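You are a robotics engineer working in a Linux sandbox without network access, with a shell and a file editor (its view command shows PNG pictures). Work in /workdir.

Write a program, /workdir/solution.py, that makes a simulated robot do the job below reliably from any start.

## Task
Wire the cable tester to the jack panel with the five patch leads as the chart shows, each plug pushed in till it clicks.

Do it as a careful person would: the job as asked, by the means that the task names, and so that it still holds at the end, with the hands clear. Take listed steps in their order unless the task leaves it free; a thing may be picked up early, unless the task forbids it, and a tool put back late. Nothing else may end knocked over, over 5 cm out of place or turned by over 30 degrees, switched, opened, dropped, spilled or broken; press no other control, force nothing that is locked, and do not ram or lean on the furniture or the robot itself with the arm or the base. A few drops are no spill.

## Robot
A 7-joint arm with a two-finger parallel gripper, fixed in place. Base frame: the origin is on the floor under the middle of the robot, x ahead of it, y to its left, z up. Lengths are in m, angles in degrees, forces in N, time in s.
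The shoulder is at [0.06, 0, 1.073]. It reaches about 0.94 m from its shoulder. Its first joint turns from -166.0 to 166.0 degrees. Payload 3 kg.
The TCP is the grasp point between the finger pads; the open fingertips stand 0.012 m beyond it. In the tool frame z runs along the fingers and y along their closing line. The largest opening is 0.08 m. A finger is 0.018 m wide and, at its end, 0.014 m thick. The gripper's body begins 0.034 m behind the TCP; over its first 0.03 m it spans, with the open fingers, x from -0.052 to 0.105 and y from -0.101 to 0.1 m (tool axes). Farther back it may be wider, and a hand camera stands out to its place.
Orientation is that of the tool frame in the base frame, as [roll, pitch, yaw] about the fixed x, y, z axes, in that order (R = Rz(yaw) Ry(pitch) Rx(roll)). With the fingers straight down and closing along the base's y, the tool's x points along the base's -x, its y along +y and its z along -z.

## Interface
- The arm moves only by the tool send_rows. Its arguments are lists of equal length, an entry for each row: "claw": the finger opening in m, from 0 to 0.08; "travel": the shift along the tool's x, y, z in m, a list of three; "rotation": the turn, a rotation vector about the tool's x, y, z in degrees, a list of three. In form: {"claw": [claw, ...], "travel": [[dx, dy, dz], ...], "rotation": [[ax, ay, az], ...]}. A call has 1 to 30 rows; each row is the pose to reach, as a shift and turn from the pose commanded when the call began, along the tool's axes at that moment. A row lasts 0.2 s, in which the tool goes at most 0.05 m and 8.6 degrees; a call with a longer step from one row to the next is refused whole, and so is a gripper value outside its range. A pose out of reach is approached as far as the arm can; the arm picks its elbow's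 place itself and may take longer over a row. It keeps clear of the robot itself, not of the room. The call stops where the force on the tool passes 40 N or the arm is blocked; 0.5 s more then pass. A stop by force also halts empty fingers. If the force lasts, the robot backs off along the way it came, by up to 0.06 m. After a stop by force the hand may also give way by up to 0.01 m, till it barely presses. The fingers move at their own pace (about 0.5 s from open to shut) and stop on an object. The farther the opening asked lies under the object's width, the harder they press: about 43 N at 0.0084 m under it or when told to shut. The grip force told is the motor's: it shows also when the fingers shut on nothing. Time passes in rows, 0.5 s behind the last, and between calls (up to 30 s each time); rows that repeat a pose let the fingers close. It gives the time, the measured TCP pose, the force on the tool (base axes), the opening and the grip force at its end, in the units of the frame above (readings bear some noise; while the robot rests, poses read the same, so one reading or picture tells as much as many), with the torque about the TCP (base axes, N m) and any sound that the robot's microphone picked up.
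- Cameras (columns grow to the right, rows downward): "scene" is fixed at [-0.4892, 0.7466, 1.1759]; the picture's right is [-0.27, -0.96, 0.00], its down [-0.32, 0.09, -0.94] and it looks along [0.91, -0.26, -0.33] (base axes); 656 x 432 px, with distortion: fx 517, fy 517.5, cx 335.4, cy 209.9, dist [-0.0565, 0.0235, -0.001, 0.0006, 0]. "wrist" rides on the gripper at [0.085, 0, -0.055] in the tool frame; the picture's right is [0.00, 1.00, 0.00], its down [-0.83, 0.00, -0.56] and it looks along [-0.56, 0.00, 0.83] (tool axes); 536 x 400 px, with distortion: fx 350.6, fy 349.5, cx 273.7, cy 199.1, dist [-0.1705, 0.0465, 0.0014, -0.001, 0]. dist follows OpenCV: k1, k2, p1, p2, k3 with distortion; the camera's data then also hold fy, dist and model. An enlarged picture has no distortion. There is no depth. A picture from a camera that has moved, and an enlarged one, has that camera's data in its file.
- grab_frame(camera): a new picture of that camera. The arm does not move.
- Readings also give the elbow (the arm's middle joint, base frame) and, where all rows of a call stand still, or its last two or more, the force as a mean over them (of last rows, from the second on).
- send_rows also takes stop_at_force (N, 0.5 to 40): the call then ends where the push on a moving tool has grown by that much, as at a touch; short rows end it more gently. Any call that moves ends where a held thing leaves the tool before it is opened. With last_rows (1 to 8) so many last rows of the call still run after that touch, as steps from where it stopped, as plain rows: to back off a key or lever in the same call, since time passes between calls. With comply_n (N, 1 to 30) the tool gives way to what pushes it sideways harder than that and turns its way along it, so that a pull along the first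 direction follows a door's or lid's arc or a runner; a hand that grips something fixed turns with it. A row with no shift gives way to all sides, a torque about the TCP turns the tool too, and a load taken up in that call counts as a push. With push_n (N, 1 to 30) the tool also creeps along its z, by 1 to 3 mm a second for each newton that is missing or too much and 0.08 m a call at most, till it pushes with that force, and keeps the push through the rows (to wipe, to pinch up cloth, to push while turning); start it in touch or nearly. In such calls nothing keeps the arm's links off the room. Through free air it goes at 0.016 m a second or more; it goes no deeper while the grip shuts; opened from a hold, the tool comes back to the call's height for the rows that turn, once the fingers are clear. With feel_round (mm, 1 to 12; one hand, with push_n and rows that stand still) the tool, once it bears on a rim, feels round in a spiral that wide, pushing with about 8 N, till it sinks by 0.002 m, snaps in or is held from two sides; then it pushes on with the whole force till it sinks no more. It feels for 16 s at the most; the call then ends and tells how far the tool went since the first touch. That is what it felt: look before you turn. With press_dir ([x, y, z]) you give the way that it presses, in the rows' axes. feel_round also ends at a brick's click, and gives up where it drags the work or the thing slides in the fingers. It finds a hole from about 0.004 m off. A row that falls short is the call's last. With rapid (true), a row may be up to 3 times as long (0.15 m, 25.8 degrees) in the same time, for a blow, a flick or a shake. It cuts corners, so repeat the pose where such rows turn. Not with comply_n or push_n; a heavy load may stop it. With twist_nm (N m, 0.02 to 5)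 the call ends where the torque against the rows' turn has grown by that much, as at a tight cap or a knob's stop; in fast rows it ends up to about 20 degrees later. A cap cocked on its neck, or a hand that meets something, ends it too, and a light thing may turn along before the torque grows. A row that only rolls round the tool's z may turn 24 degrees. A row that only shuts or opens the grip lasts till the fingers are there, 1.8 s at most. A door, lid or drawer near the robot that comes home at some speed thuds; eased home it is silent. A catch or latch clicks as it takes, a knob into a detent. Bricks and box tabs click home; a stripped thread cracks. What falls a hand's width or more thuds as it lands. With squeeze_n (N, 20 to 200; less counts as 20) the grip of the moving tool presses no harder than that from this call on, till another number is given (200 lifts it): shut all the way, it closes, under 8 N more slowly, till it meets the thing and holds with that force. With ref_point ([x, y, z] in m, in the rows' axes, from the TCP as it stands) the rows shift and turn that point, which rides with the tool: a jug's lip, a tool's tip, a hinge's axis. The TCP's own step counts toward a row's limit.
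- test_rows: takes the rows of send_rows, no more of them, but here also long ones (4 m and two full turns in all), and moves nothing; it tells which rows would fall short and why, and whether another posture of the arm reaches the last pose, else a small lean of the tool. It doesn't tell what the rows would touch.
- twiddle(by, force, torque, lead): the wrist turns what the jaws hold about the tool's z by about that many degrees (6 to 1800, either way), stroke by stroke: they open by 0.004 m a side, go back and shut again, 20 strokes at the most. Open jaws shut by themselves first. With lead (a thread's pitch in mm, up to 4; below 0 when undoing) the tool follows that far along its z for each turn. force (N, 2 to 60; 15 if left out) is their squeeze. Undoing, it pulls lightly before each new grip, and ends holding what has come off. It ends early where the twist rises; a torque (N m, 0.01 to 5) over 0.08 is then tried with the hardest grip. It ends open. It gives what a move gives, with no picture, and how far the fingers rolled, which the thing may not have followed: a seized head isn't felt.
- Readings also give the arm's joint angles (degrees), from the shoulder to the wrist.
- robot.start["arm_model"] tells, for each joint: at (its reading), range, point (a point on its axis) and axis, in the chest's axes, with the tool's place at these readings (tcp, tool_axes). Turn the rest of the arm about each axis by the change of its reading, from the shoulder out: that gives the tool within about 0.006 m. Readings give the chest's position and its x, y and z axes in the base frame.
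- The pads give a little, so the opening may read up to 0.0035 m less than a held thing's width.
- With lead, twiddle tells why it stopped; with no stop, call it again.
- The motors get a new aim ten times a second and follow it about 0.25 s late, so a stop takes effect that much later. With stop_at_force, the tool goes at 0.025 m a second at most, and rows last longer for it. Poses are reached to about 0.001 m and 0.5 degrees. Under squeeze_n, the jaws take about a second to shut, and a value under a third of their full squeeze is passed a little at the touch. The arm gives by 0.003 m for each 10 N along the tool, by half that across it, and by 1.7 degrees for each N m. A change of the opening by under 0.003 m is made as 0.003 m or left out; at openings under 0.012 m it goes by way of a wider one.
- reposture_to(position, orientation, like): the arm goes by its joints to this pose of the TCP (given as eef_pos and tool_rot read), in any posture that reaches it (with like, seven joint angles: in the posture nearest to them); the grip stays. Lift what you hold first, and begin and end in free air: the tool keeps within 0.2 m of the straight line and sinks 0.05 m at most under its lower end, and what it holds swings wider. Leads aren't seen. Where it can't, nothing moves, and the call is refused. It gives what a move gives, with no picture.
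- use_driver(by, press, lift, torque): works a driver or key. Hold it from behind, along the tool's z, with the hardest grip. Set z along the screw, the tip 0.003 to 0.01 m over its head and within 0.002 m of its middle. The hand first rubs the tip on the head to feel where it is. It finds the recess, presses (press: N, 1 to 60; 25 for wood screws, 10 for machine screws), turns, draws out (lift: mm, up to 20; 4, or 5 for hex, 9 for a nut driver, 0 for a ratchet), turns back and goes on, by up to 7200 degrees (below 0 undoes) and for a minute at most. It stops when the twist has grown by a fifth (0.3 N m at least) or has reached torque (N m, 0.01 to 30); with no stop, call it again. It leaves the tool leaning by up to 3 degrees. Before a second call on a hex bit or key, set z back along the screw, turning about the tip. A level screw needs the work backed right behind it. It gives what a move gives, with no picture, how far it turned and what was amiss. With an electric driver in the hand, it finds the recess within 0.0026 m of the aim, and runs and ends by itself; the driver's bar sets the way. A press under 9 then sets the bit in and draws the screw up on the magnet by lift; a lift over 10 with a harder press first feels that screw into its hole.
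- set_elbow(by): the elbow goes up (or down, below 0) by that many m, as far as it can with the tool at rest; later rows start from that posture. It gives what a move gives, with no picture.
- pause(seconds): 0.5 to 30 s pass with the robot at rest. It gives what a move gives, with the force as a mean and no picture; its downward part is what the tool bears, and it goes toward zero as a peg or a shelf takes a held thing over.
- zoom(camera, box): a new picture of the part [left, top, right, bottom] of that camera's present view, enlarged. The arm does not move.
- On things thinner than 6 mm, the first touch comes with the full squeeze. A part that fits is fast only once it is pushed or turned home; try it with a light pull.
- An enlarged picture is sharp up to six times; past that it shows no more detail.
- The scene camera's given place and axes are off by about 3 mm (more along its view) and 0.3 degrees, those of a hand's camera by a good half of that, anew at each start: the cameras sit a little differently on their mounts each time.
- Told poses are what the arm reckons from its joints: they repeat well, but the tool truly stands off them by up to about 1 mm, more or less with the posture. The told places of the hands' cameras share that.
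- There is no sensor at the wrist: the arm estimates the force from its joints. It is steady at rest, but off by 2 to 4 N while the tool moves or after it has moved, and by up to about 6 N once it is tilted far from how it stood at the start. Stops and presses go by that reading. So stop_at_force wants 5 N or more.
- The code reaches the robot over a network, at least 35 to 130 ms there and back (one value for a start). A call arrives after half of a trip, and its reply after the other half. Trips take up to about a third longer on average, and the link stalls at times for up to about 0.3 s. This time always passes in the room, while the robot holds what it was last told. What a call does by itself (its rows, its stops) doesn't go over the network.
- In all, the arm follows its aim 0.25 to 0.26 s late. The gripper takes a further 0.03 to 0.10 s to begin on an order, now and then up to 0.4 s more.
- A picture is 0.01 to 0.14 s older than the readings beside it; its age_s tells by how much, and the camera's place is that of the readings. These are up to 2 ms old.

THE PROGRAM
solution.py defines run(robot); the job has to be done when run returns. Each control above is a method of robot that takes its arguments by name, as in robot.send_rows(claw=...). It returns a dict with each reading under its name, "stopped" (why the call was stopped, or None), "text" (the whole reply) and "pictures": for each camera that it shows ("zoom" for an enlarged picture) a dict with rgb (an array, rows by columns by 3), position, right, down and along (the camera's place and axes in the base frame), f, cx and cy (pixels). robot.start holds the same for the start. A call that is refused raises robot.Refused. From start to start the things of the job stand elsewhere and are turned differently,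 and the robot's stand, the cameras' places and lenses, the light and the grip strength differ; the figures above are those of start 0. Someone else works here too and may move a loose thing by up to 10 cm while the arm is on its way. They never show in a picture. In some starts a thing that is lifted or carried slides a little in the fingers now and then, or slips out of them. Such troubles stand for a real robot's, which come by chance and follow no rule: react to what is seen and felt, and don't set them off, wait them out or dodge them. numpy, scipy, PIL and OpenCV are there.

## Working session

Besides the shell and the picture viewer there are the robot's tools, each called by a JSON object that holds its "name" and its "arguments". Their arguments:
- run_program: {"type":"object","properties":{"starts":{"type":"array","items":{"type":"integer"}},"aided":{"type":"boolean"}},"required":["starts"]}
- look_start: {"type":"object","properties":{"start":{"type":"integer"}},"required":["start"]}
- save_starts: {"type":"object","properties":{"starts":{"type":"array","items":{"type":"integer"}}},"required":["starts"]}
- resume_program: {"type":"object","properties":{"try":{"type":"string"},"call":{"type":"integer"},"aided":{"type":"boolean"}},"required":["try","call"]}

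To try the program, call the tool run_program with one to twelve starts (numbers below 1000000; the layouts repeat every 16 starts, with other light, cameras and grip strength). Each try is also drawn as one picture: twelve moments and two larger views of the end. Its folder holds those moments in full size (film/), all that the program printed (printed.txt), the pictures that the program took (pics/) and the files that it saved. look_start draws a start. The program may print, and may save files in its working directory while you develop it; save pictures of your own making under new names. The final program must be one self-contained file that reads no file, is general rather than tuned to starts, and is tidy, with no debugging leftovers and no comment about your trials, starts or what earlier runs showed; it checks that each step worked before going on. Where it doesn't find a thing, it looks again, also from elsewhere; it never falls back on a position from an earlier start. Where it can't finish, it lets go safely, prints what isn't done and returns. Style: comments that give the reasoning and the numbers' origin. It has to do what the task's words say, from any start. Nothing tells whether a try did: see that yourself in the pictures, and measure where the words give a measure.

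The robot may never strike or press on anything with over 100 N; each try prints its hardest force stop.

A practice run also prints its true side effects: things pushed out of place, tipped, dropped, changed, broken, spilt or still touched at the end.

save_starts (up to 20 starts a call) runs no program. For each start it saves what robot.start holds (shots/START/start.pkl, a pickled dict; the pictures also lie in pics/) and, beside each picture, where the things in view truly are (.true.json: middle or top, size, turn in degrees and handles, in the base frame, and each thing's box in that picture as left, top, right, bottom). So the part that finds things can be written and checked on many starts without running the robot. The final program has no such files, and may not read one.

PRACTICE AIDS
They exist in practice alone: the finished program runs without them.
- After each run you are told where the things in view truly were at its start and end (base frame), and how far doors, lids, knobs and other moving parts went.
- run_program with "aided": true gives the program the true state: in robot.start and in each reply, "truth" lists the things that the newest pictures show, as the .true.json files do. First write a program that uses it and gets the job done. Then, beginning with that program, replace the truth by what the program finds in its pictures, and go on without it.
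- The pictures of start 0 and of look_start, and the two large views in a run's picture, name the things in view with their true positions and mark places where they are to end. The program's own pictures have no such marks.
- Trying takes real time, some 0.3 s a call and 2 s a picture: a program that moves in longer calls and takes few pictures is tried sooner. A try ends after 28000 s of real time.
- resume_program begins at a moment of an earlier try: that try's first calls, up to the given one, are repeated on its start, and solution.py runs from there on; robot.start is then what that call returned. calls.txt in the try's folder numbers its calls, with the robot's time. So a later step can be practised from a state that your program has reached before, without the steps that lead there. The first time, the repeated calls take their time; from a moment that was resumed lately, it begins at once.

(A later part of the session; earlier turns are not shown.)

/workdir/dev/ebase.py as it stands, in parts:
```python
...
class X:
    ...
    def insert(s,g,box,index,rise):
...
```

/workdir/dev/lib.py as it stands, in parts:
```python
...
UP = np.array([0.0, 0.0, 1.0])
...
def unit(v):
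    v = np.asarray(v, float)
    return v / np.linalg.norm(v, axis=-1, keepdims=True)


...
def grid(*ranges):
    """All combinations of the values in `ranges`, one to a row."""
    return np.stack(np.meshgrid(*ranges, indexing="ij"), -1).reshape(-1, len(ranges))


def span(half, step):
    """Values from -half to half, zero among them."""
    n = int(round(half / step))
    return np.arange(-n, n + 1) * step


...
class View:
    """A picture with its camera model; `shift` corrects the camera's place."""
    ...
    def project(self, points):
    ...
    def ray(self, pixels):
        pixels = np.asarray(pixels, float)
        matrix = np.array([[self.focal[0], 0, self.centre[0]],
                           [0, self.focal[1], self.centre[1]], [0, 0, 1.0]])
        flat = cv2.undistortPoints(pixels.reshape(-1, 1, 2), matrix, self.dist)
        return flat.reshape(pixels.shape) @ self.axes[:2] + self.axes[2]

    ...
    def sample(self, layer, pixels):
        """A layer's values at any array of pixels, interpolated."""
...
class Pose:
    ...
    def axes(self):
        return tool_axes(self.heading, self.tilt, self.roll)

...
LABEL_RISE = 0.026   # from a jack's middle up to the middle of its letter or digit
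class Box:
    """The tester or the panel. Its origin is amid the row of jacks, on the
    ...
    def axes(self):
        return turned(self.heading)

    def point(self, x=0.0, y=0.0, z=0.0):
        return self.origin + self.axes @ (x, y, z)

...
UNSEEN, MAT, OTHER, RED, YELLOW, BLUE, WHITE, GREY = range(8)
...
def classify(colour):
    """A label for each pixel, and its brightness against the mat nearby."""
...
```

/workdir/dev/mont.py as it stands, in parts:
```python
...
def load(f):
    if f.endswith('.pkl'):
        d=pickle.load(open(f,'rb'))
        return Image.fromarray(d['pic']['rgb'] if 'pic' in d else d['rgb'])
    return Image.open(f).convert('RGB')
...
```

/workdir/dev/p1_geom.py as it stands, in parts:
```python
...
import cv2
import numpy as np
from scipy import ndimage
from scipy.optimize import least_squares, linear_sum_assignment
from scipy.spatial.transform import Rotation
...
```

```bash
cd /workdir; cat dev/ebase.py dev/e8.py dev/e5.py; cat mk.sh lib.sh
```

```text
import pickle
def keep(n,arm,v,**k):
    pickle.dump(dict(rgb=v.rgb,position=v.origin,right=v.axes[0],down=v.axes[1],along=v.axes[2],f=v.focal[0],fy=v.focal[1],cx=v.centre[0],cy=v.centre[1],dist=v.dist,tcp=arm.pose.position,axes=arm.axes,width=arm.width,**k),open(n+'.pkl','wb'))
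def pull_in(p,lo=0.33,hi=0.72):
    d=(p.position-SHOULDER)*(1,1,0);r=np.linalg.norm(d)
    return p.shifted(d/r*(np.clip(r,lo,hi)-r))
CHART={'white':(2,0),'yellow':(0,1),'red':(1,4),'blue':(3,5),'grey':(4,2)}
class X:
    def __init__(s,robot):
        s.robot=robot;arm=s.arm=Arm(robot);s.n=0
        arm.calibrate()
        s.scene0=View(robot.start['pictures']['scene'])
        rough=tester_glimpse(s.scene0)
        s.go(pull_in(camera_pose(rough,heading_of(rough-SHOULDER),0.38)))
        v=arm.look()
        T=s.T=Box('tester',5,0.101,0.10,0.062);P=s.P=Box('panel',6,0.113,0.05,0.049)
        place_tester(T,v,tester_glimpse(v))
        T.search(v,grid(span(0.01,0.002),span(0.012,0.0015),[0]),span(5,1),1.0)
        T.fit(v)
        P.origin,P.heading=T.point(y=-0.244),T.heading
        for B in (T,P):
            p=Pose(B.point(-0.085,0,0.085),B.heading,15)
            s.go(p.at_height(0.97));arm.move(p)
            B.fit(arm.look())
            arm.move(p.at_height(0.97))
        s.blocks=[(B.origin,B.axes,np.array([0,-B.half_width,-0.05]),np.array([B.depth,B.half_width,B.top])) for B in (T,P)]
    def J(s): return np.round(s.arm.reply['joint angles']).astype(int).tolist()
    def go(s,p):
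        if not s.arm.move(*round_the_base(s.arm.pose,p)): print('SHORT',s.arm.reply['stopped'],s.J())
    def shot(s,tag):
        r=s.robot.grab_frame(camera='wrist');s.n+=1
        keep(f'{s.n:02d}_{tag}',s.arm,View(r['pictures']['wrist'],s.arm.axes@s.arm.camera_shift),truth=r['truth'],T=(s.T.origin,s.T.heading),P=(s.P.origin,s.P.heading))
        return r['truth']
    def scene(s,tag,points):
        px=s.scene0.project(np.array(points));c=(px.min(0)+px.max(0))/2;h=max((px.max(0)-px.min(0)).max()/2+25,60)
        box=np.clip([c[0]-h*1.3,c[1]-h,c[0]+h*1.3,c[1]+h],0,[655,431,655,431])
        r=s.robot.zoom(camera='scene',box=[int(v) for v in box]);s.n+=1
        keep(f'{s.n:02d}_{tag}',s.arm,View(r['pictures']['zoom']),truth=r['truth'],T=(s.T.origin,s.T.heading))
        return r['truth']
    def plugs_of(s,truth,colour):
        out=[]
        for t in truth:
            if t['name']==colour+' patch plug':
                h=t['yaw']+90
                p=Plug(colour,np.array(t['centre'])-0.001*level(h),h,0);p.t=t;out.append(p)
        return out
    def survey(s,colour,y,tag):
        q=s.T.point(-0.06,y,-0.04);arm=s.arm
        if arm.pose.position[2]<0.9: arm.move(arm.pose.at_height(0.93))
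        p=pull_in(camera_pose(q,heading_of(q-SHOULDER),0.42,-5))
        arm.claw=0.08
        s.go(p)
        j=s.J()
        if abs(j[2])>30 or abs(j[4])>30 or not arm.is_at(p,0.01,3):
            print('  reposture from',j)
            arm.take(s.robot.reposture_to(position=p.position.tolist(),orientation=Rotation.from_matrix(p.axes).as_euler('xyz',degrees=True).tolist(),like=[heading_of(p.position-SHOULDER),0,0,130,0,50,-p.twist]))
        return s.plugs_of(s.shot(tag),colour)
    def say(s,p): return f"{np.round(s.T.local(p.middle)*1000).astype(int)} h{wrap(p.heading-s.T.heading):.0f} t{p.t['tilt']} z{p.t['foot_top_z']}"
    def reach(s,poses):
        way=[]
        for a,b in zip([s.arm.pose]+poses,poses): way+=steps_between(a,b,1.0,80)
        return 'every row is in reach' in s.robot.test_rows(**s.arm.rows(way))['text']
    def pick(s,pose):
        arm=s.arm
        arm.move(arm.pose.at_height(max(0.92,arm.pose.position[2])))
        arm.claw=0.03
        s.go(pose.at_height(0.90))
        arm.move(pose.shifted(0.04*UP))
        arm.move(pose.shifted(0.005*UP),stop_at_force=10)
        arm.move(pose.shifted(-0.006*UP),step=0.002,stop_at_force=6)
        z=arm.pose.position[2]
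        arm.move(pose.at_height(z+0.002))
        arm.set_claw(0.0)
        if abs(z-0.7553)>0.001 or abs(arm.width-0.0137)>0.0003: print('  touch',round(z,4),'w',arm.width)
        return arm.pose.position[2]-pose.position[2]
    def carry(s,way,**k):
        if not s.arm.move(*way,step=k.get('step',0.025),turn=6): print('  carry stop',s.arm.reply['stopped'],s.J())
    def at(s,g,x,y,z,h):
        """hand pose that puts the plug's middle at tester-frame x,y, height z over the bench, heading h rel. to faces"""
        return g.pose(s.T.point(x,y,z-JACK_HEIGHT),s.T.heading+h)
    def insert(s,g,box,index,rise):
        arm=s.arm;jack=box.jack(index)
        b=g.pose(jack-(NOSE_END+0.004)*level(box.heading),box.heading).shifted(rise*UP)
        s.carry([b.shifted(-0.012*level(box.heading))])
        arm.move(b);arm.settle(b)
        r=s.robot.send_rows(**arm.rows([arm.pose]*3),push_n=25,feel_round=4,press_dir=(arm.axes.T@level(box.heading)).tolist())
        arm.take(r)
        print('  ins','snap' in r['text'],np.round(box.axes.T@(arm.pose.position-jack)*1000,1),s.J())
        arm.set_claw(0.024)
        arm.move(arm.pose.shifted(-0.03*arm.axes[:,2]),arm.pose.shifted(-0.03*arm.axes[:,2]).at_height(0.92))
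def run(robot):
    x=X(robot);T=x.T;P=x.P;arm=x.arm
    def choose(plug,near=None):
        for skew in (0,15,-15,30,-30,45,-45,60,-60):
            for facing in (0,180):
                g=Grip(facing,25);a=g.pose(plug.middle,plug.heading+skew)
                a.heading+=wrap(a.twist-45)+45-a.twist
                if not TWIST_RANGE[0]<a.twist<TWIST_RANGE[1]: continue
                claw=0.014/np.cos(np.radians(skew))+0.018*abs(np.tan(np.radians(skew)))+0.016
                if room_for(a,claw,x.blocks)<0.006: continue
                if not x.reach([a.at_height(0.9),a]): continue
                print('  grip',facing,skew,'twist',round(a.twist))
                return g,a,claw
        print('  NO GRIP');return None
    def pick(pose,claw):
        arm.claw=claw
        x.go(pose.at_height(0.92))
        arm.move(pose.shifted(0.03*UP))
        arm.move(pose.shifted(0.005*UP),stop_at_force=10)
        arm.move(pose.shifted(-0.006*UP),step=0.002,stop_at_force=6)
        z=arm.pose.position[2]
        arm.move(pose.at_height(z+0.002))
        arm.set_claw(0.0)
        if abs(z-0.7553)>0.001 or abs(arm.width-0.0137)>0.0003: print('  touch',round(z,4),'w',arm.width)
        return arm.pose.position[2]-pose.position[2]
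    def at(g,xx,y,z,h,pitch=0): return g.pose(T.point(xx,y,z-JACK_HEIGHT),T.heading+h,pitch)
    def inhand(g,colour,box,index,rise):
        want=box.jack(index)-(NOSE_END+0.016)*level(box.heading)
        x.carry([g.pose(want,box.heading).shifted(rise*UP)])
        ps=x.plugs_of(x.shot('pre'),colour)
        if ps:
            q=min(ps,key=lambda p:np.linalg.norm(p.middle-want));print('  in hand',np.round(box.axes.T@(q.middle-want)*1000,1),q.t['tilt'],'w',arm.width)
    plan=(('white',-0.05,-1,T,0.24),('yellow',0.18,1,P,0.34),('blue',-0.4,-1,T,0.34),('grey',-0.45,-1,T,0.38),('red',0.25,1,T,0.32))
    for colour,y,side,box,chord in plan:
        ps=x.survey(colour,y,colour)
        print(colour,[x.say(p) for p in ps])
        if len(ps)!=2: continue
        h=ps[0].heading
        ps.sort(key=lambda p:side*(p.middle@level(h+90)))
        c=choose(ps[0])
        if not c: continue
        g,a,claw=c;rise=pick(a,claw)
        index=CHART[colour][box is P];yj=T.local(box.jack(index))[1]
        h0=arm.pose.heading-g.facing-T.heading;l=T.local(arm.pose.position)
        hl=-55*side;yl=yj+side*chord;xl=-0.125
        off=0.085*level(hl)
        x.carry([at(g,l[0],l[1],0.1,h0),at(g,l[0],l[1],0.2,h0,-25),at(g,l[0],l[1],0.5,h0,-25)])
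        x.carry([at(g,xl+off[0],yl+off[1],0.5,hl,-25)])
        robot.pause(seconds=2)
        t=x.scene('hang',[arm.pose.position,T.point(-0.1,yl,-0.04)]);print('  hang',[x.say(q) for q in x.plugs_of(t,colour)],'want',round(yl,3),x.J())
        y1=yl+off[1]
        x.carry([at(g,xl+off[0],y1,0.42,hl,-25),at(g,-0.08,y1+0.55*(yj-y1),0.28,hl,-25),at(g,-0.07,yj,0.16,hl*0.6,-15),at(g,-0.05,yj,0.09,0,0)])
        inhand(g,colour,box,index,rise)
        x.insert(g,box,index,rise)
        qs=x.survey(colour,yj+side*0.2,colour+'1')
        qs=[p for p in qs if np.linalg.norm(p.middle-box.jack(index))>0.025]
        print(' then',[x.say(p) for p in qs])
        if len(qs)!=1: continue
        c=choose(qs[0])
        if not c: continue
        g,a,claw=c;rise=pick(a,claw)
        box=P if box is T else T
        index=CHART[colour][box is P];yj=T.local(box.jack(index))[1]
        h0=arm.pose.heading-g.facing-T.heading;l=T.local(arm.pose.position)
        x.carry([at(g,l[0],l[1],0.11,h0),at(g,-0.06,(l[1]+yj)/2,0.13,0),at(g,-0.05,yj,0.11,0)])
        inhand(g,colour,box,index,rise)
        x.insert(g,box,index,rise)
    x.survey('red',-0.12,'end')


import pickle
def keep(n,arm,v,**k):
    pickle.dump(dict(rgb=v.rgb,position=v.origin,right=v.axes[0],down=v.axes[1],along=v.axes[2],f=v.focal[0],fy=v.focal[1],cx=v.centre[0],cy=v.centre[1],dist=v.dist,tcp=arm.pose.position,axes=arm.axes,**k),open(n+'.pkl','wb'))
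def pull_in(p,lo=0.33,hi=0.72):
    d=(p.position-SHOULDER)*(1,1,0);r=np.linalg.norm(d)
    return p.shifted(d/r*(np.clip(r,lo,hi)-r))
def run(robot):
    arm=Arm(robot)
    c=arm.calibrate()
    rough=tester_glimpse(View(robot.start['pictures']['scene']))
    def go(p):
        ok=arm.move(*round_the_base(arm.pose,p))
        if not ok: print('SHORT',arm.reply['text'].split('\n')[-5:-3],arm.reply['joint angles'])
    go(pull_in(camera_pose(rough,heading_of(rough-SHOULDER),0.38)))
    v=arm.look();keep('L1',arm,v)
    T=Box('tester',5,0.101,0.10,0.062);P=Box('panel',6,0.113,0.05,0.049)
    s0=place_tester(T,v,tester_glimpse(v))
    s1=T.search(v,grid(span(0.01,0.002),span(0.012,0.0015),[0]),span(5,1),1.0)
    m=T.fit(v)
    go(pull_in(camera_pose(T.point(y=-0.2),T.heading,0.36)))
    v=arm.look();keep('L2',arm,v)
    P.origin,P.heading=T.point(y=-0.3),T.heading
    s2=P.search(v,grid(span(0.03,0.002),span(0.09,0.0015),[0]),span(6,2),1.0)
    m2=P.fit(v)
    go(pull_in(camera_pose(T.point(0.28,-0.12,0.09),T.heading,0.42,20)))
    v=arm.look();keep('L5',arm,v)
    mm=[]
    for n,B in (('L3',T),('L4',P)):
        p=Pose(B.point(-0.085,0,0.085),B.heading,15)
        go(p.at_height(0.97));arm.move(p) or print('short',n)
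        v=arm.look();mm.append(B.fit(v));keep(n,arm,v,origin=B.origin,heading=B.heading)
        arm.move(p.at_height(0.97))
    for n,y in (('O0',0.3),('O1',-0.1),('O2',-0.5)):
        q=T.point(-0.04,y,-0.04)
        go(pull_in(camera_pose(q,heading_of(q-SHOULDER),0.42,-5)))
        r=robot.grab_frame(camera='wrist');keep(n,arm,View(r['pictures']['wrist'],arm.axes@arm.camera_shift),truth=r['truth'])
    print(c,np.round([s0,s1,s2,m.min(),m2.min(),mm[0].min(),mm[1].min()],2),np.round(T.origin,4),round(T.heading,2),np.round(T.local(P.origin),4),round(P.heading-T.heading,2),'face dist',round((T.origin-SHOULDER)@level(T.heading),3),'lat',round(T.local(SHOULDER)[1],3))
#!/bin/sh
cd /workdir; cat dev/p1_geom.py dev/p2_arm.py dev/p3_boxes.py dev/p4_plan.py dev/ebase.py dev/$1.py > solution.py
#!/bin/sh
cd /workdir; cat dev/p[1-9]_*.py > dev/lib.py
```

```bash
cd /workdir; cat dev/mont.py; ls runs | head -80; ls runs/009_start0 2>/dev/null; python dev/mont.py pics/a.png 3 $(ls -d runs/009*/L5.pkl | head -6)
```

```text
import sys,pickle,numpy as np
from PIL import Image,ImageDraw
def load(f):
    if f.endswith('.pkl'):
        d=pickle.load(open(f,'rb'))
        return Image.fromarray(d['pic']['rgb'] if 'pic' in d else d['rgb'])
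    return Image.open(f).convert('RGB')
out=sys.argv[1]; cols=int(sys.argv[2]); fs=sys.argv[3:]; ims=[load(f) for f in fs]
w,h=(536,400) if cols<=3 else (1600//cols,1200//cols)
M=Image.new('RGB',(w*cols,h*((len(ims)+cols-1)//cols)))
for k,i in enumerate(ims):
    i.thumbnail((w,h));ImageDraw.Draw(i).text((3,3),'/'.join(fs[k].split('/')[-2:])[-34:],fill=(255,0,255)); M.paste(i,((k%cols)*w,(k//cols)*h))
M.save(out); print(M.size)
002_start1
003_start2
004_start2
005_start2
006_start2
007_start2
009_start0
009_start8
010_start1
010_start18
010_start20
010_start22
010_start3
010_start5
010_start7
011_start10
011_start12
011_start13
011_start25
011_start27
011_start30
011_start31
012_start3
013_start3
014_start3
015_start3
016_start3
017_start13
017_start6
018_start13
018_start14
019_start13
019_start14
L1.pkl
L2.pkl
L3.pkl
L4.pkl
L5.pkl
O0.pkl
O1.pkl
O2.pkl
calls.txt
film
film.png
pics
printed.txt
solution.py
(1608, 400)
```

View /workdir/pics/a.png

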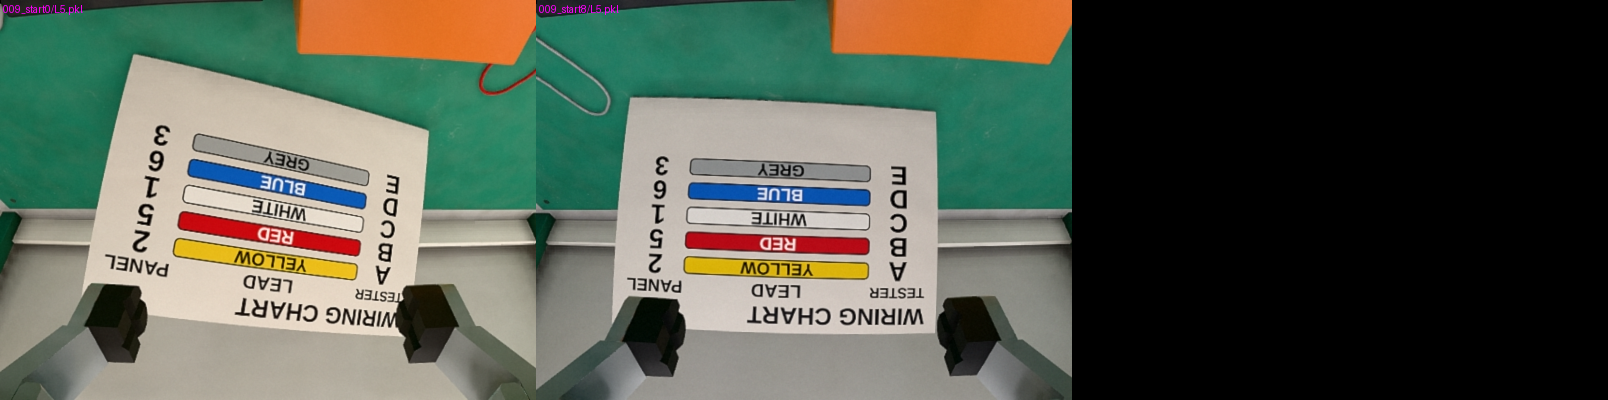

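```bash
cd /workdir; python dev/mont.py pics/a.png 4 $(ls -d runs/0{09,10,11}*/L5.pkl); python -c "
import cv2;print(cv2.__version__)
import PIL;print(PIL.__version__)
from PIL import ImageFont
f=ImageFont.load_default(40);print(type(f))"
```

```text
(1600, 1200)
4.12.0
12.3.0
<class 'PIL.ImageFont.FreeTypeFont'>
```

View /workdir/pics/a.png

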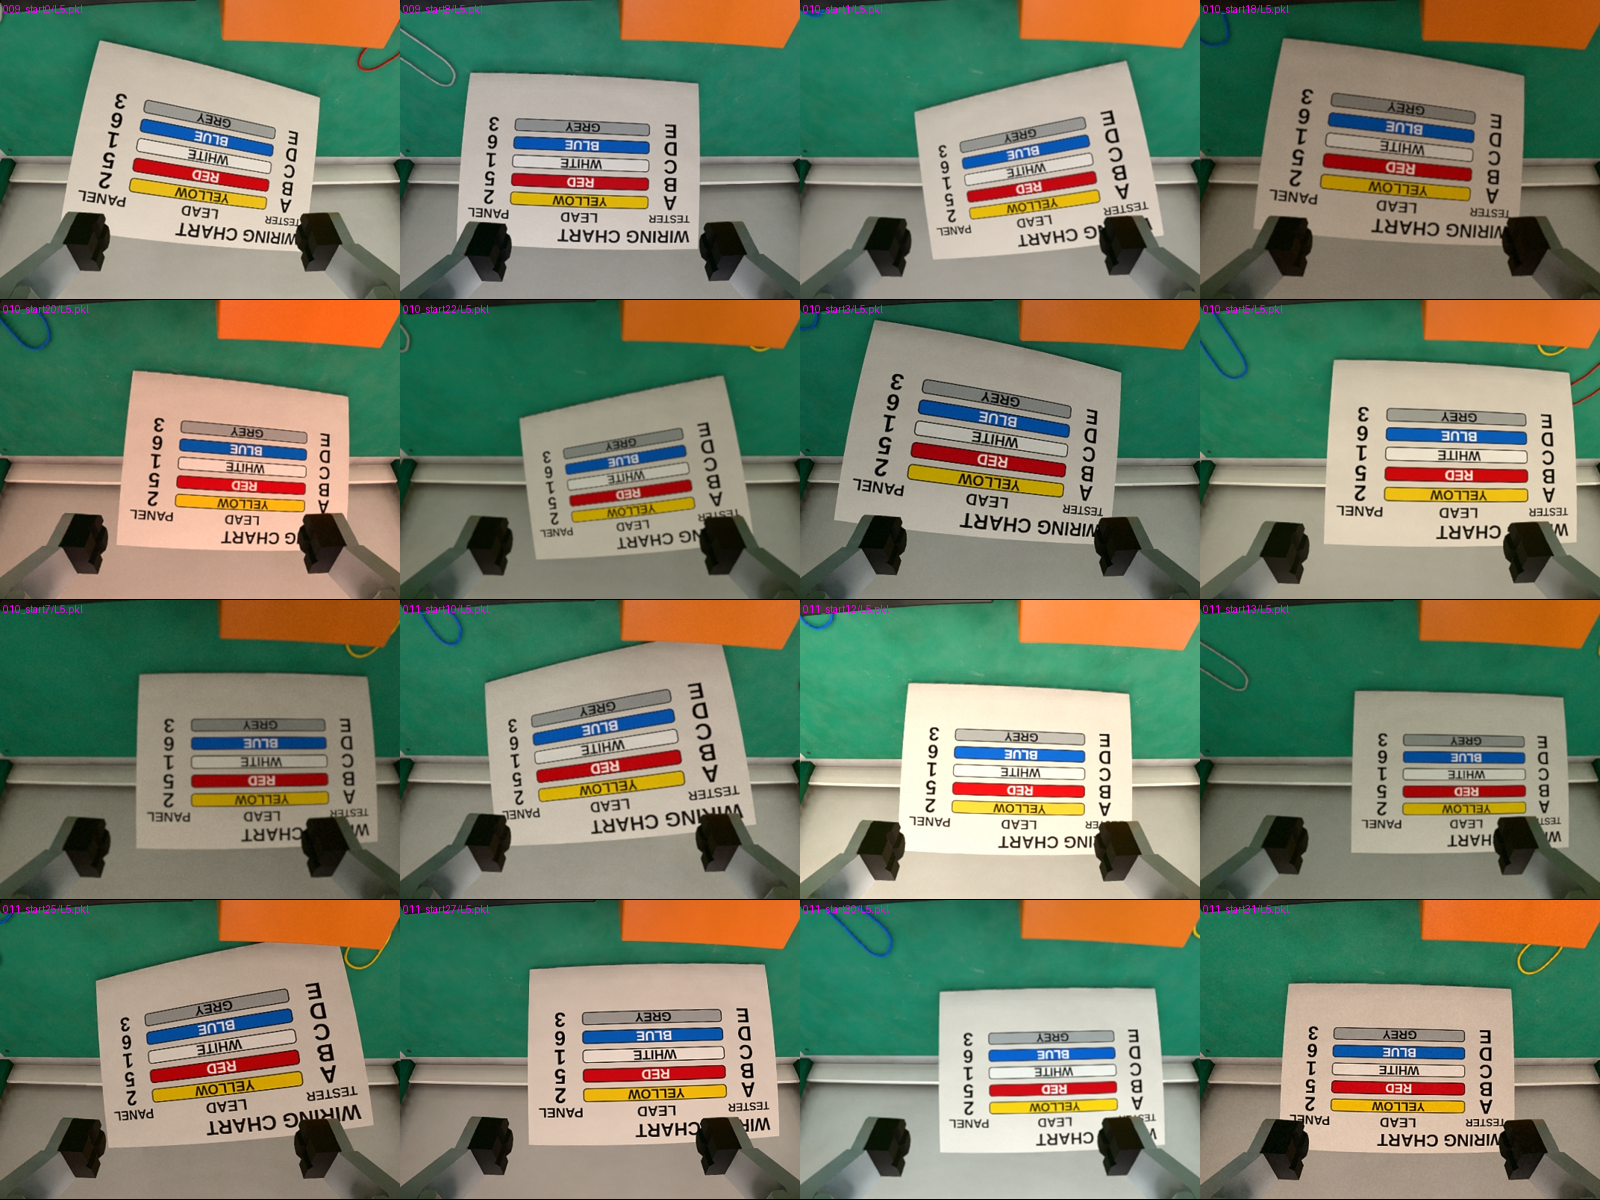

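```bash
cd /workdir; cat > dev/p6_chart.py <<'EOF'


# --------------------------------------------------------------- the chart

LETTERS, DIGITS = "ABCDE", "123456"
# The chart's layout in lengths of a colour bar, measured in rectified pictures:
ROW_PITCH = 0.135    # from row to row
GLYPH_OUT = 0.64     # from a bar's middle to its letter or digit


def standard(ink):
    """A glyph cut to its own height, blurred and scaled to unit length."""
    count, parts, stats, _ = cv2.connectedComponentsWithStats(np.uint8(ink > 0.5))
    if count < 2:
        return np.zeros(24 * 24)
    x, y, w, h, _ = stats[1 + stats[1:, cv2.CC_STAT_AREA].argmax()]
    # The widths of typefaces differ more than their shapes, so these are evened out in part.
    cut = cv2.getRectSubPix(np.float32(ink), (int(0.6 * (w + h)) + 1, int(1.2 * h) + 1),
                            (x + (w - 1) / 2, y + (h - 1) / 2))
    small = cv2.GaussianBlur(cv2.resize(cut, (24, 24), interpolation=cv2.INTER_AREA), (0, 0), 1.0)
    return unit(small.ravel() - small.mean() + 1e-9)


def drawn(sign):
    ink = np.zeros((100, 100), np.uint8)
    cv2.putText(ink, sign, (20, 80), cv2.FONT_HERSHEY_SIMPLEX, 2.6, 1, 10)
    if sign == "1":
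        cv2.line(ink, (32, 80), (64, 80), 1, 9)  # the printed 1 has a foot
    return standard(ink)


def read_signs(view, places, right, down, signs):
    """Which of the signs stands at each place, none twice, and the worst likeness.

    `right` and `down` span half of the cell that holds a sign.
    """
    cell = grid(*[np.linspace(-1, 1, 60)] * 2) @ np.array([down, right])
    shapes = []
    for place in places:
        grey = view.sample(view.grey, view.project(place + cell)).reshape(60, 60)
        ground = np.median(grey)
        ink = np.abs(grey - ground)
        shapes.append(standard(np.minimum(ink / (np.percentile(ink, 97) + 1e-6), 1.0)))
    likeness = np.array(shapes) @ np.array([drawn(sign) for sign in signs]).T
    rows, chosen = linear_sum_assignment(-likeness)
    read_signs.last = likeness
    return chosen, likeness[rows, chosen].min()


def bar_ends(view, mask):
    """The pixels of the two ends of the largest bar in a mask, left one first, or None."""
    mask = cv2.morphologyEx(np.uint8(mask), cv2.MORPH_CLOSE, np.ones((5, 5)))
    mask = cv2.morphologyEx(mask, cv2.MORPH_OPEN, np.ones((7, 7)))  # drops the cords
    for contour in sorted(cv2.findContours(mask, cv2.RETR_EXTERNAL, cv2.CHAIN_APPROX_NONE)[0],
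                          key=cv2.contourArea, reverse=True):
        corners = cv2.boxPoints(cv2.minAreaRect(contour))
        sides = np.linalg.norm(corners - np.roll(corners, -1, 0), axis=1)
        if sides.max() > 5 * sides.min() and cv2.contourArea(contour) > 0.6 * sides[0] * sides[1]:
            ends = (corners + np.roll(corners, -1, 0))[np.argmin(sides[:2])::2] / 2
            rays = view.ray(ends)
            return ends if np.cross(rays[0], rays[1])[2] < 0 else ends[::-1]
    return None


def read_chart(view):
    """{colour: (number of the letter, number of the digit)}, counted from 0, or None.

    The three strong colours give the sheet's pose for each guess of their
    rows; the right guess is the one under which all ten signs can be read.
    """
    labels, _ = classify(view.colour)
    strong = (RED, YELLOW, BLUE)
    ends = [bar_ends(view, labels == colour) for colour in strong]
    if any(e is None for e in ends):
        return None
    flat = (view.ray(np.vstack(ends)) @ view.axes.T)[:, :2].copy()
    best, chart = 0.0, None
    for rows in itertools.permutations(range(5), 3):
        sheet = np.array([(x, row * ROW_PITCH, 0.0) for row in rows for x in (-0.5, 0.5)])
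        _, turn, shift = cv2.solvePnP(sheet, flat, np.eye(3), None, flags=cv2.SOLVEPNP_SQPNP)
        # The sheet's true size is not known, and not needed to find its pixels.
        right, down, back = cv2.Rodrigues(turn)[0].T @ view.axes
        origin = view.origin + shift.ravel() @ view.axes
        misses = view.project(origin + sheet[:, :2] @ [right, down]) - np.vstack(ends)
        if np.abs(misses).max() > 4 or back @ (origin - view.origin) < 0:
            continue
        middles = origin + np.outer(np.arange(5) * ROW_PITCH, down)
        cell = (0.09 * right, ROW_PITCH / 2 * down)
        letters, first = read_signs(view, middles - GLYPH_OUT * right, *cell, LETTERS)
        L1 = read_signs.last
        digits, second = read_signs(view, middles + GLYPH_OUT * right, *cell, DIGITS)
        if min(first, second) > best:
            # Of the two other bars, the brighter is the white one.
            paint = lambda row: np.median(view.sample(view.grey, view.project(
                middles[row] + np.outer(span(0.45, 0.01), right))))
            pale = sorted(set(range(5)) - set(rows), key=paint, reverse=True)
            best = min(first, second)
            read_chart.last = (best, np.abs(misses).max(), L1, read_signs.last, origin, right, down)
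            chart = {colour: (int(letters[row]), int(digits[row]))
                     for colour, row in zip(strong + (WHITE, GREY), list(rows) + pale)}
    return chart
EOF
./lib.sh; cat > dev/t_chart.py <<'EOF'
import sys,pickle,glob,time;sys.path.insert(0,'dev')
from lib import *
np.set_printoptions(linewidth=200,suppress=True,precision=2)
runs=sorted(glob.glob('runs/009*')+glob.glob('runs/01[01]*'),key=lambda r:int(r.split('start')[1])%16)
tiles=[]
def margin(L):
    r,c=linear_sum_assignment(-L);m=[]
    for i,j in zip(r,c): m.append(L[i,j]-np.delete(L[i],j).max())
    return min(m)
for r in runs:
    v=View(pickle.load(open(r+'/L5.pkl','rb')));t=time.time()
    c=read_chart(v)
    if c is None: print(r,None);continue
    b,miss,L1,L2,o,ri,do=read_chart.last
    print(r[5:],c=={RED:(1,4),YELLOW:(0,1),BLUE:(3,5),WHITE:(2,0),GREY:(4,2)},round(b,2),round(miss,1),round(margin(L1),2),round(margin(L2),2),round(time.time()-t,2),unit(do))
    pts=o+grid(np.linspace(-0.1,0.65,150),np.linspace(-0.8,0.8,320))@np.array([do,ri])
    im=v.sample(v.colour,v.project(pts)).reshape(150,320,3).astype(np.uint8).copy()
    for k in range(5):
        for s in (-1,1):
            cv2.rectangle(im,(int((s*GLYPH_OUT-.09+.8)*200),int((k*ROW_PITCH-ROW_PITCH/2+.1)*200)),(int((s*GLYPH_OUT+.09+.8)*200),int((k*ROW_PITCH+ROW_PITCH/2+.1)*200)),(255,0,255),1)
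    tiles.append(im)
while len(tiles)%4: tiles.append(tiles[0]*0)
cv2.imwrite('pics/a.png',np.vstack([np.hstack(tiles[k:k+4]) for k in range(0,len(tiles),4)])[...,::-1])
print(L1);print(L2)
EOF
python dev/t_chart.py
```

```text
runs/009_start0 None
runs/010_start1 None
runs/010_start18 None
010_start3 True 0.79 0.8 0.13 0.04 0.03 [-0.44 -0.25 -0.86]
runs/010_start20 None
runs/010_start5 None
runs/010_start22 None
runs/010_start7 None
runs/009_start8 None
011_start25 True 0.78 0.9 0.13 0.02 0.03 [-0.47 -0.12 -0.87]
runs/011_start10 None
011_start27 True 0.8 0.5 0.14 0.04 0.03 [-0.47 -0.02 -0.88]
runs/011_start12 None
runs/011_start13 None
runs/011_start30 None
runs/011_start31 None
[[0.96 0.39 0.26 0.27 0.29]
 [0.48 0.95 0.72 0.8  0.76]
 [0.19 0.67 0.97 0.7  0.72]
 [0.2  0.84 0.78 0.98 0.61]
 [0.37 0.77 0.63 0.58 0.93]]
[[0.67 0.94 0.64 0.36 0.52 0.53]
 [0.5  0.52 0.63 0.5  0.88 0.84]
 [0.97 0.64 0.49 0.48 0.47 0.41]
 [0.47 0.53 0.58 0.65 0.77 0.92]
 [0.59 0.75 0.8  0.48 0.69 0.69]]
```

View /workdir/pics/a.png

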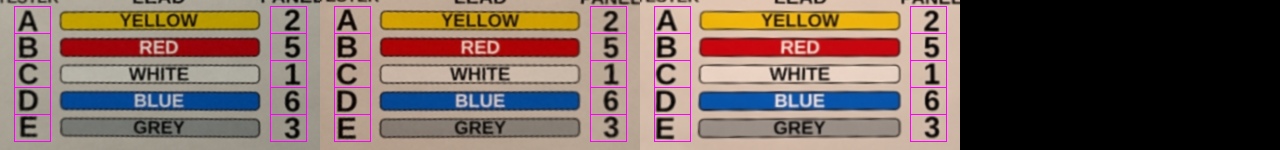

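```bash
cd /workdir; python - <<'EOF'
import re
s=open('dev/p6_chart.py').read()
s=s.replace('''    mask = cv2.morphologyEx(np.uint8(mask), cv2.MORPH_CLOSE, np.ones((5, 5)))
    mask = cv2.morphologyEx(mask, cv2.MORPH_OPEN, np.ones((7, 7)))  # drops the cords
''','''    # Closing bridges the lettering on the bar, opening drops the cords.
    mask = cv2.morphologyEx(np.uint8(mask), cv2.MORPH_CLOSE, np.ones((5, 21)))
    mask = cv2.morphologyEx(mask, cv2.MORPH_OPEN, np.ones((5, 5)))
''')
s=s.replace('''    ink = np.zeros((100, 100), np.uint8)
    cv2.putText(ink, sign, (20, 80), cv2.FONT_HERSHEY_SIMPLEX, 2.6, 1, 10)
    if sign == "1":
        cv2.line(ink, (32, 80), (64, 80), 1, 9)  # the printed 1 has a foot
    return standard(ink)
''','''    sheet = Image.new("L", (100, 100))
    pen = ImageDraw.Draw(sheet)
    pen.text((50, 80), sign, 255, ImageFont.load_default(80), "ms", stroke_width=2)
    return standard(np.asarray(sheet) / 255)
''').replace("GLYPH_OUT = 0.64 ","GLYPH_OUT = 0.655").replace("(0.09 * right","(0.11 * right")
open('dev/p6_chart.py','w').write(s)
s=open('dev/p1_geom.py').read()
s=s.replace("import numpy as np\n","import numpy as np\nfrom PIL import Image, ImageDraw, ImageFont\n")
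open('dev/p1_geom.py','w').write(s)
EOF
./lib.sh; python dev/t_chart.py
```

```text
009_start0 True 0.41 0.6 -0.09 -0.14 0.05 [-0.44 -0.23 -0.87]
010_start1 False 0.55 0.4 -0.09 -0.14 0.04 [-0.21 -0.43 -0.88]
010_start18 False 0.55 0.8 -0.11 -0.14 0.04 [-0.47  0.09 -0.88]
010_start3 True 0.4 0.8 -0.11 -0.14 0.04 [-0.44 -0.25 -0.86]
010_start20 False 0.14 0.8 -0.09 -0.15 0.04 [-0.38 -0.29 -0.88]
010_start5 True 0.43 1.0 -0.07 -0.13 0.04 [-0.34 -0.32 -0.88]
010_start22 True 0.42 0.4 -0.09 -0.12 0.04 [-0.22 -0.41 -0.88]
010_start7 True 0.4 0.6 -0.09 -0.13 0.04 [-0.33 -0.33 -0.89]
009_start8 True 0.4 0.4 -0.09 -0.14 0.04 [-0.48  0.03 -0.88]
011_start25 True 0.44 0.9 -0.09 -0.12 0.04 [-0.47 -0.12 -0.87]
011_start10 False 0.56 1.0 -0.08 -0.15 0.04 [-0.48 -0.13 -0.87]
011_start27 False 0.41 0.6 -0.1 -0.14 0.04 [-0.48 -0.02 -0.88]
011_start12 True 0.37 0.5 -0.1 -0.18 0.04 [-0.34 -0.29 -0.89]
011_start13 True 0.4 1.2 -0.1 -0.14 0.04 [-0.34 -0.33 -0.88]
011_start30 True 0.42 0.6 -0.1 -0.14 0.04 [-0.49 -0.03 -0.87]
011_start31 True 0.38 0.5 -0.09 -0.15 0.04 [-0.34 -0.32 -0.88]
[[0.87 0.37 0.1  0.02 0.3 ]
 [0.57 0.89 0.59 0.53 0.76]
 [0.34 0.63 0.8  0.52 0.59]
 [0.43 0.81 0.67 0.72 0.63]
 [0.46 0.7  0.51 0.31 0.89]]
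[[0.58 0.83 0.69 0.42 0.46 0.49]
 [0.58 0.54 0.69 0.47 0.85 0.74]
 [0.38 0.53 0.39 0.29 0.37 0.32]
 [0.57 0.51 0.63 0.64 0.76 0.76]
 [0.76 0.68 0.81 0.54 0.62 0.63]]
```

```bash
cd /workdir; python - <<'EOF'
s=open('dev/p6_chart.py').read()
a=s.index('    sheet = Image.new');b=s.index('def read_signs')
s=s[:a]+'''    ink = np.zeros((100, 100), np.uint8)
    for stroke in STROKES[sign].split(","):
        corners = np.array([[int(c) for c in corner] for corner in stroke.split()])
        cv2.polylines(ink, [20 + 7 * corners], False, 1, 11)
    return standard(ink)


'''+s[b:]
s=s.replace('''# The chart's layout''','''# A plain bold typeface, as strokes through corners (column, row).
STROKES = {"A": "08 30 40 78,16 66", "B": "44 65 67 58 08 00 40 51 53 44 04",
           "C": "72 61 40 30 11 03 05 17 38 48 67 76", "D": "00 08 48 67 75 73 61 40 00",
           "E": "60 00 08 68,04 54", "1": "12 30 38,18 58", "2": "02 10 40 51 53 16 08 58",
           "3": "01 10 40 51 53 34 24,34 55 57 48 18 07", "4": "48 40 06 66",
           "5": "50 10 04 23 43 54 57 48 18 07", "6": "51 40 20 02 06 18 48 57 54 43 23 05"}
# The chart's layout''')
open('dev/p6_chart.py','w').write(s)
s=open('dev/p1_geom.py').read()
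s=s.replace("from PIL import Image, ImageDraw, ImageFont\n","")
open('dev/p1_geom.py','w').write(s)
EOF
./lib.sh; python dev/t_chart.py
```

```text
009_start0 True 0.67 0.6 -0.09 0.04 0.04 [-0.44 -0.23 -0.87]
010_start1 True 0.65 0.4 -0.09 0.02 0.04 [-0.21 -0.43 -0.88]
010_start18 True 0.64 0.8 -0.11 0.04 0.03 [-0.47  0.09 -0.88]
010_start3 True 0.62 0.8 -0.11 0.05 0.03 [-0.44 -0.25 -0.86]
010_start20 False 0.09 0.8 -0.11 -0.01 0.03 [-0.38 -0.29 -0.88]
010_start5 True 0.69 1.0 -0.08 0.04 0.03 [-0.34 -0.32 -0.88]
010_start22 False 0.66 0.4 -0.1 0.03 0.03 [-0.22 -0.41 -0.88]
010_start7 True 0.65 0.6 -0.1 0.04 0.04 [-0.33 -0.33 -0.89]
009_start8 True 0.66 0.4 -0.11 0.04 0.04 [-0.48  0.03 -0.88]
011_start25 True 0.66 0.9 -0.11 0.04 0.03 [-0.47 -0.12 -0.87]
011_start10 True 0.67 1.0 -0.1 0.02 0.04 [-0.48 -0.13 -0.87]
011_start27 True 0.64 0.6 -0.12 0.04 0.03 [-0.48 -0.02 -0.88]
011_start12 True 0.63 0.5 -0.1 0.03 0.03 [-0.34 -0.29 -0.89]
011_start13 True 0.63 1.2 -0.11 0.02 0.03 [-0.34 -0.33 -0.88]
011_start30 True 0.65 0.6 -0.11 0.04 0.03 [-0.49 -0.03 -0.87]
011_start31 True 0.65 0.5 -0.1 0.04 0.03 [-0.34 -0.32 -0.88]
[[ 0.85  0.38  0.15 -0.    0.29]
 [ 0.54  0.84  0.59  0.47  0.71]
 [ 0.43  0.59  0.82  0.53  0.57]
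 [ 0.5   0.75  0.68  0.65  0.57]
 [ 0.4   0.67  0.46  0.28  0.81]]
[[0.73 0.84 0.67 0.47 0.52 0.52]
 [0.62 0.56 0.68 0.52 0.84 0.74]
 [0.95 0.53 0.43 0.48 0.46 0.4 ]
 [0.61 0.56 0.57 0.72 0.74 0.77]
 [0.63 0.68 0.78 0.58 0.64 0.62]]
```

```bash
cd /workdir; cat > dev/t_gl.py <<'EOF'
import sys,pickle,glob,time;sys.path.insert(0,'dev')
import lib
from lib import *
rows=[[drawn(s) for s in 'ABCDE251634']]
for r in ('009_start0','010_start20','010_start22','011_start30'):
    v=View(pickle.load(open('runs/'+r+'/L5.pkl','rb')));read_chart(v)
    b,miss,L1,L2,o,ri,do=read_chart.last
    got=[];st=lib.standard
    def spy(i): got.append(st(i));return got[-1]
    lib.standard=spy
    m=o+np.outer(np.arange(5)*ROW_PITCH,do)
    read_signs(v,np.vstack([m-GLYPH_OUT*ri,m+GLYPH_OUT*ri]),0.11*ri,ROW_PITCH/2*do,'A')
    lib.standard=st
    rows.append(got[:10]+[got[0]*0])
im=np.vstack([np.hstack([g.reshape(24,24) for g in r]) for r in rows])
cv2.imwrite('pics/a.png',cv2.resize(np.uint8(np.clip(im*1600+90,0,255)),None,fx=4,fy=4))
EOF
python dev/t_gl.py
```

```text
(no output)
```

View /workdir/pics/a.png

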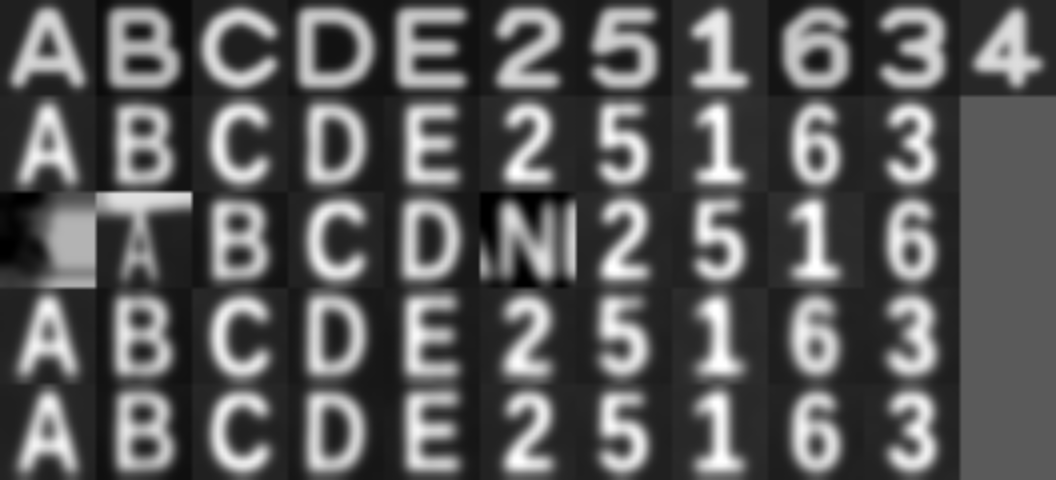

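```bash
cd /workdir; python - <<'EOF'
s=open('dev/p6_chart.py').read()
s=s.replace('''    # The widths of typefaces differ more than their shapes, so these are evened out in part.
    cut = cv2.getRectSubPix(np.float32(ink), (int(0.6 * (w + h)) + 1, int(1.2 * h) + 1),''','''    cut = cv2.getRectSubPix(np.float32(ink), (int(1.2 * w) + 1, int(1.2 * h) + 1),''')
s=s.replace("A glyph cut to its own height","A glyph cut to its own size").replace("False, 1, 11)","False, 1, 10)")
open('dev/p6_chart.py','w').write(s)
EOF
./lib.sh; python dev/t_chart.py
```

```text
009_start0 True 0.86 0.6 0.16 0.11 0.04 [-0.44 -0.23 -0.87]
010_start1 True 0.84 0.4 0.15 0.07 0.04 [-0.21 -0.43 -0.88]
010_start18 True 0.87 0.8 0.13 0.09 0.04 [-0.47  0.09 -0.88]
010_start3 True 0.87 0.8 0.11 0.11 0.03 [-0.44 -0.25 -0.86]
010_start20 False 0.01 0.8 0.05 -0.14 0.03 [-0.38 -0.29 -0.88]
010_start5 True 0.91 1.0 0.19 0.09 0.04 [-0.34 -0.32 -0.88]
010_start22 True 0.82 0.4 0.16 0.07 0.03 [-0.22 -0.41 -0.88]
010_start7 True 0.85 0.6 0.15 0.09 0.04 [-0.33 -0.33 -0.89]
009_start8 True 0.86 0.4 0.2 0.1 0.04 [-0.48  0.03 -0.88]
011_start25 True 0.92 0.9 0.19 0.09 0.03 [-0.47 -0.12 -0.87]
011_start10 True 0.88 1.0 0.21 0.1 0.03 [-0.48 -0.13 -0.87]
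011_start27 True 0.91 0.6 0.18 0.09 0.03 [-0.48 -0.02 -0.88]
011_start12 True 0.83 0.5 0.13 0.08 0.03 [-0.34 -0.29 -0.89]
011_start13 True 0.88 1.2 0.15 0.09 0.03 [-0.34 -0.33 -0.88]
011_start30 True 0.85 0.6 0.17 0.08 0.03 [-0.49 -0.03 -0.87]
011_start31 True 0.89 0.5 0.15 0.11 0.03 [-0.34 -0.32 -0.88]
[[ 0.97  0.31  0.12 -0.    0.14]
 [ 0.35  0.93  0.68  0.71  0.72]
 [ 0.2   0.58  0.95  0.68  0.56]
 [ 0.21  0.72  0.77  0.92  0.49]
 [ 0.17  0.71  0.45  0.48  0.94]]
[[0.48 0.94 0.69 0.17 0.35 0.36]
 [0.29 0.35 0.63 0.17 0.89 0.77]
 [0.96 0.41 0.27 0.43 0.28 0.2 ]
 [0.3  0.39 0.51 0.5  0.78 0.89]
 [0.33 0.64 0.92 0.27 0.61 0.57]]
```

```bash
cd /workdir; sed -i 's/best, chart = 0.0, None/best, chart = LEGIBLE, None/; s/^GLYPH_OUT = 0.655 .*/GLYPH_OUT = 0.655    # from a bar'"'"'s middle to its letter or digit\nLEGIBLE = 0.75       # a clear sign has a likeness of 0.8 to 0.95/' dev/p6_chart.py; ./lib.sh; cat > dev/t_lab.py <<'EOF'
import sys,pickle,glob,time;sys.path.insert(0,'dev')
from lib import *
np.set_printoptions(linewidth=200,suppress=True,precision=2)
runs=sorted(glob.glob('runs/009*')+glob.glob('runs/01[01]*'),key=lambda r:int(r.split('start')[1])%16)
for r in runs:
    out=[]
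    for n,B,sg in (('L3',Box('t',5,.101,.1,.062),LETTERS),('L4',Box('t',6,.113,.05,.049),DIGITS)):
        d=pickle.load(open(r+f'/{n}.pkl','rb'));B.origin,B.heading=d['origin'],d['heading']
        c,l=read_signs(View(d),[B.point(0.001,y,LABEL_RISE) for y in B.offsets],-0.012*B.axes[:,1],-0.011*UP,sg)
        out+=[c,round(l,2)]
    print(r,*out)
EOF
python dev/t_lab.py; python dev/mont.py pics/a.png 3 runs/009_start0/L{1,2,3,4}.pkl runs/009_start0/O{0,1}.pkl
```

```text
runs/009_start0 [0 1 2 3 4] 0.26 [0 1 2 3 4 5] 0.65
runs/010_start1 [0 1 2 3 4] 0.12 [0 1 2 3 4 5] 0.66
runs/010_start18 [0 1 2 3 4] 0.9 [0 1 2 3 4 5] 0.65
runs/010_start3 [0 1 2 3 4] 0.89 [0 1 2 3 4 5] 0.69
runs/010_start20 [0 1 2 3 4] 0.87 [0 1 2 3 4 5] 0.63
runs/010_start5 [0 1 2 3 4] 0.93 [0 1 2 3 4 5] 0.84
runs/010_start22 [0 1 2 3 4] 0.88 [0 1 2 3 4 5] 0.59
runs/010_start7 [0 1 2 3 4] 0.83 [0 1 2 3 4 5] 0.76
runs/009_start8 [0 1 2 3 4] 0.92 [0 1 2 3 4 5] 0.84
runs/011_start25 [0 1 2 3 4] 0.94 [0 1 2 3 4 5] 0.68
runs/011_start10 [0 1 2 3 4] 0.9 [0 1 2 3 4 5] 0.68
runs/011_start27 [0 1 2 3 4] 0.87 [0 1 2 3 4 5] 0.65
runs/011_start12 [0 1 2 3 4] 0.79 [0 1 2 3 4 5] 0.65
runs/011_start13 [0 1 2 3 4] 0.92 [0 1 2 3 4 5] 0.65
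runs/011_start30 [0 1 2 3 4] 0.92 [0 1 2 3 4 5] 0.65
runs/011_start31 [0 1 2 3 4] 0.95 [0 1 2 3 4 5] 0.66
(1608, 800)
```

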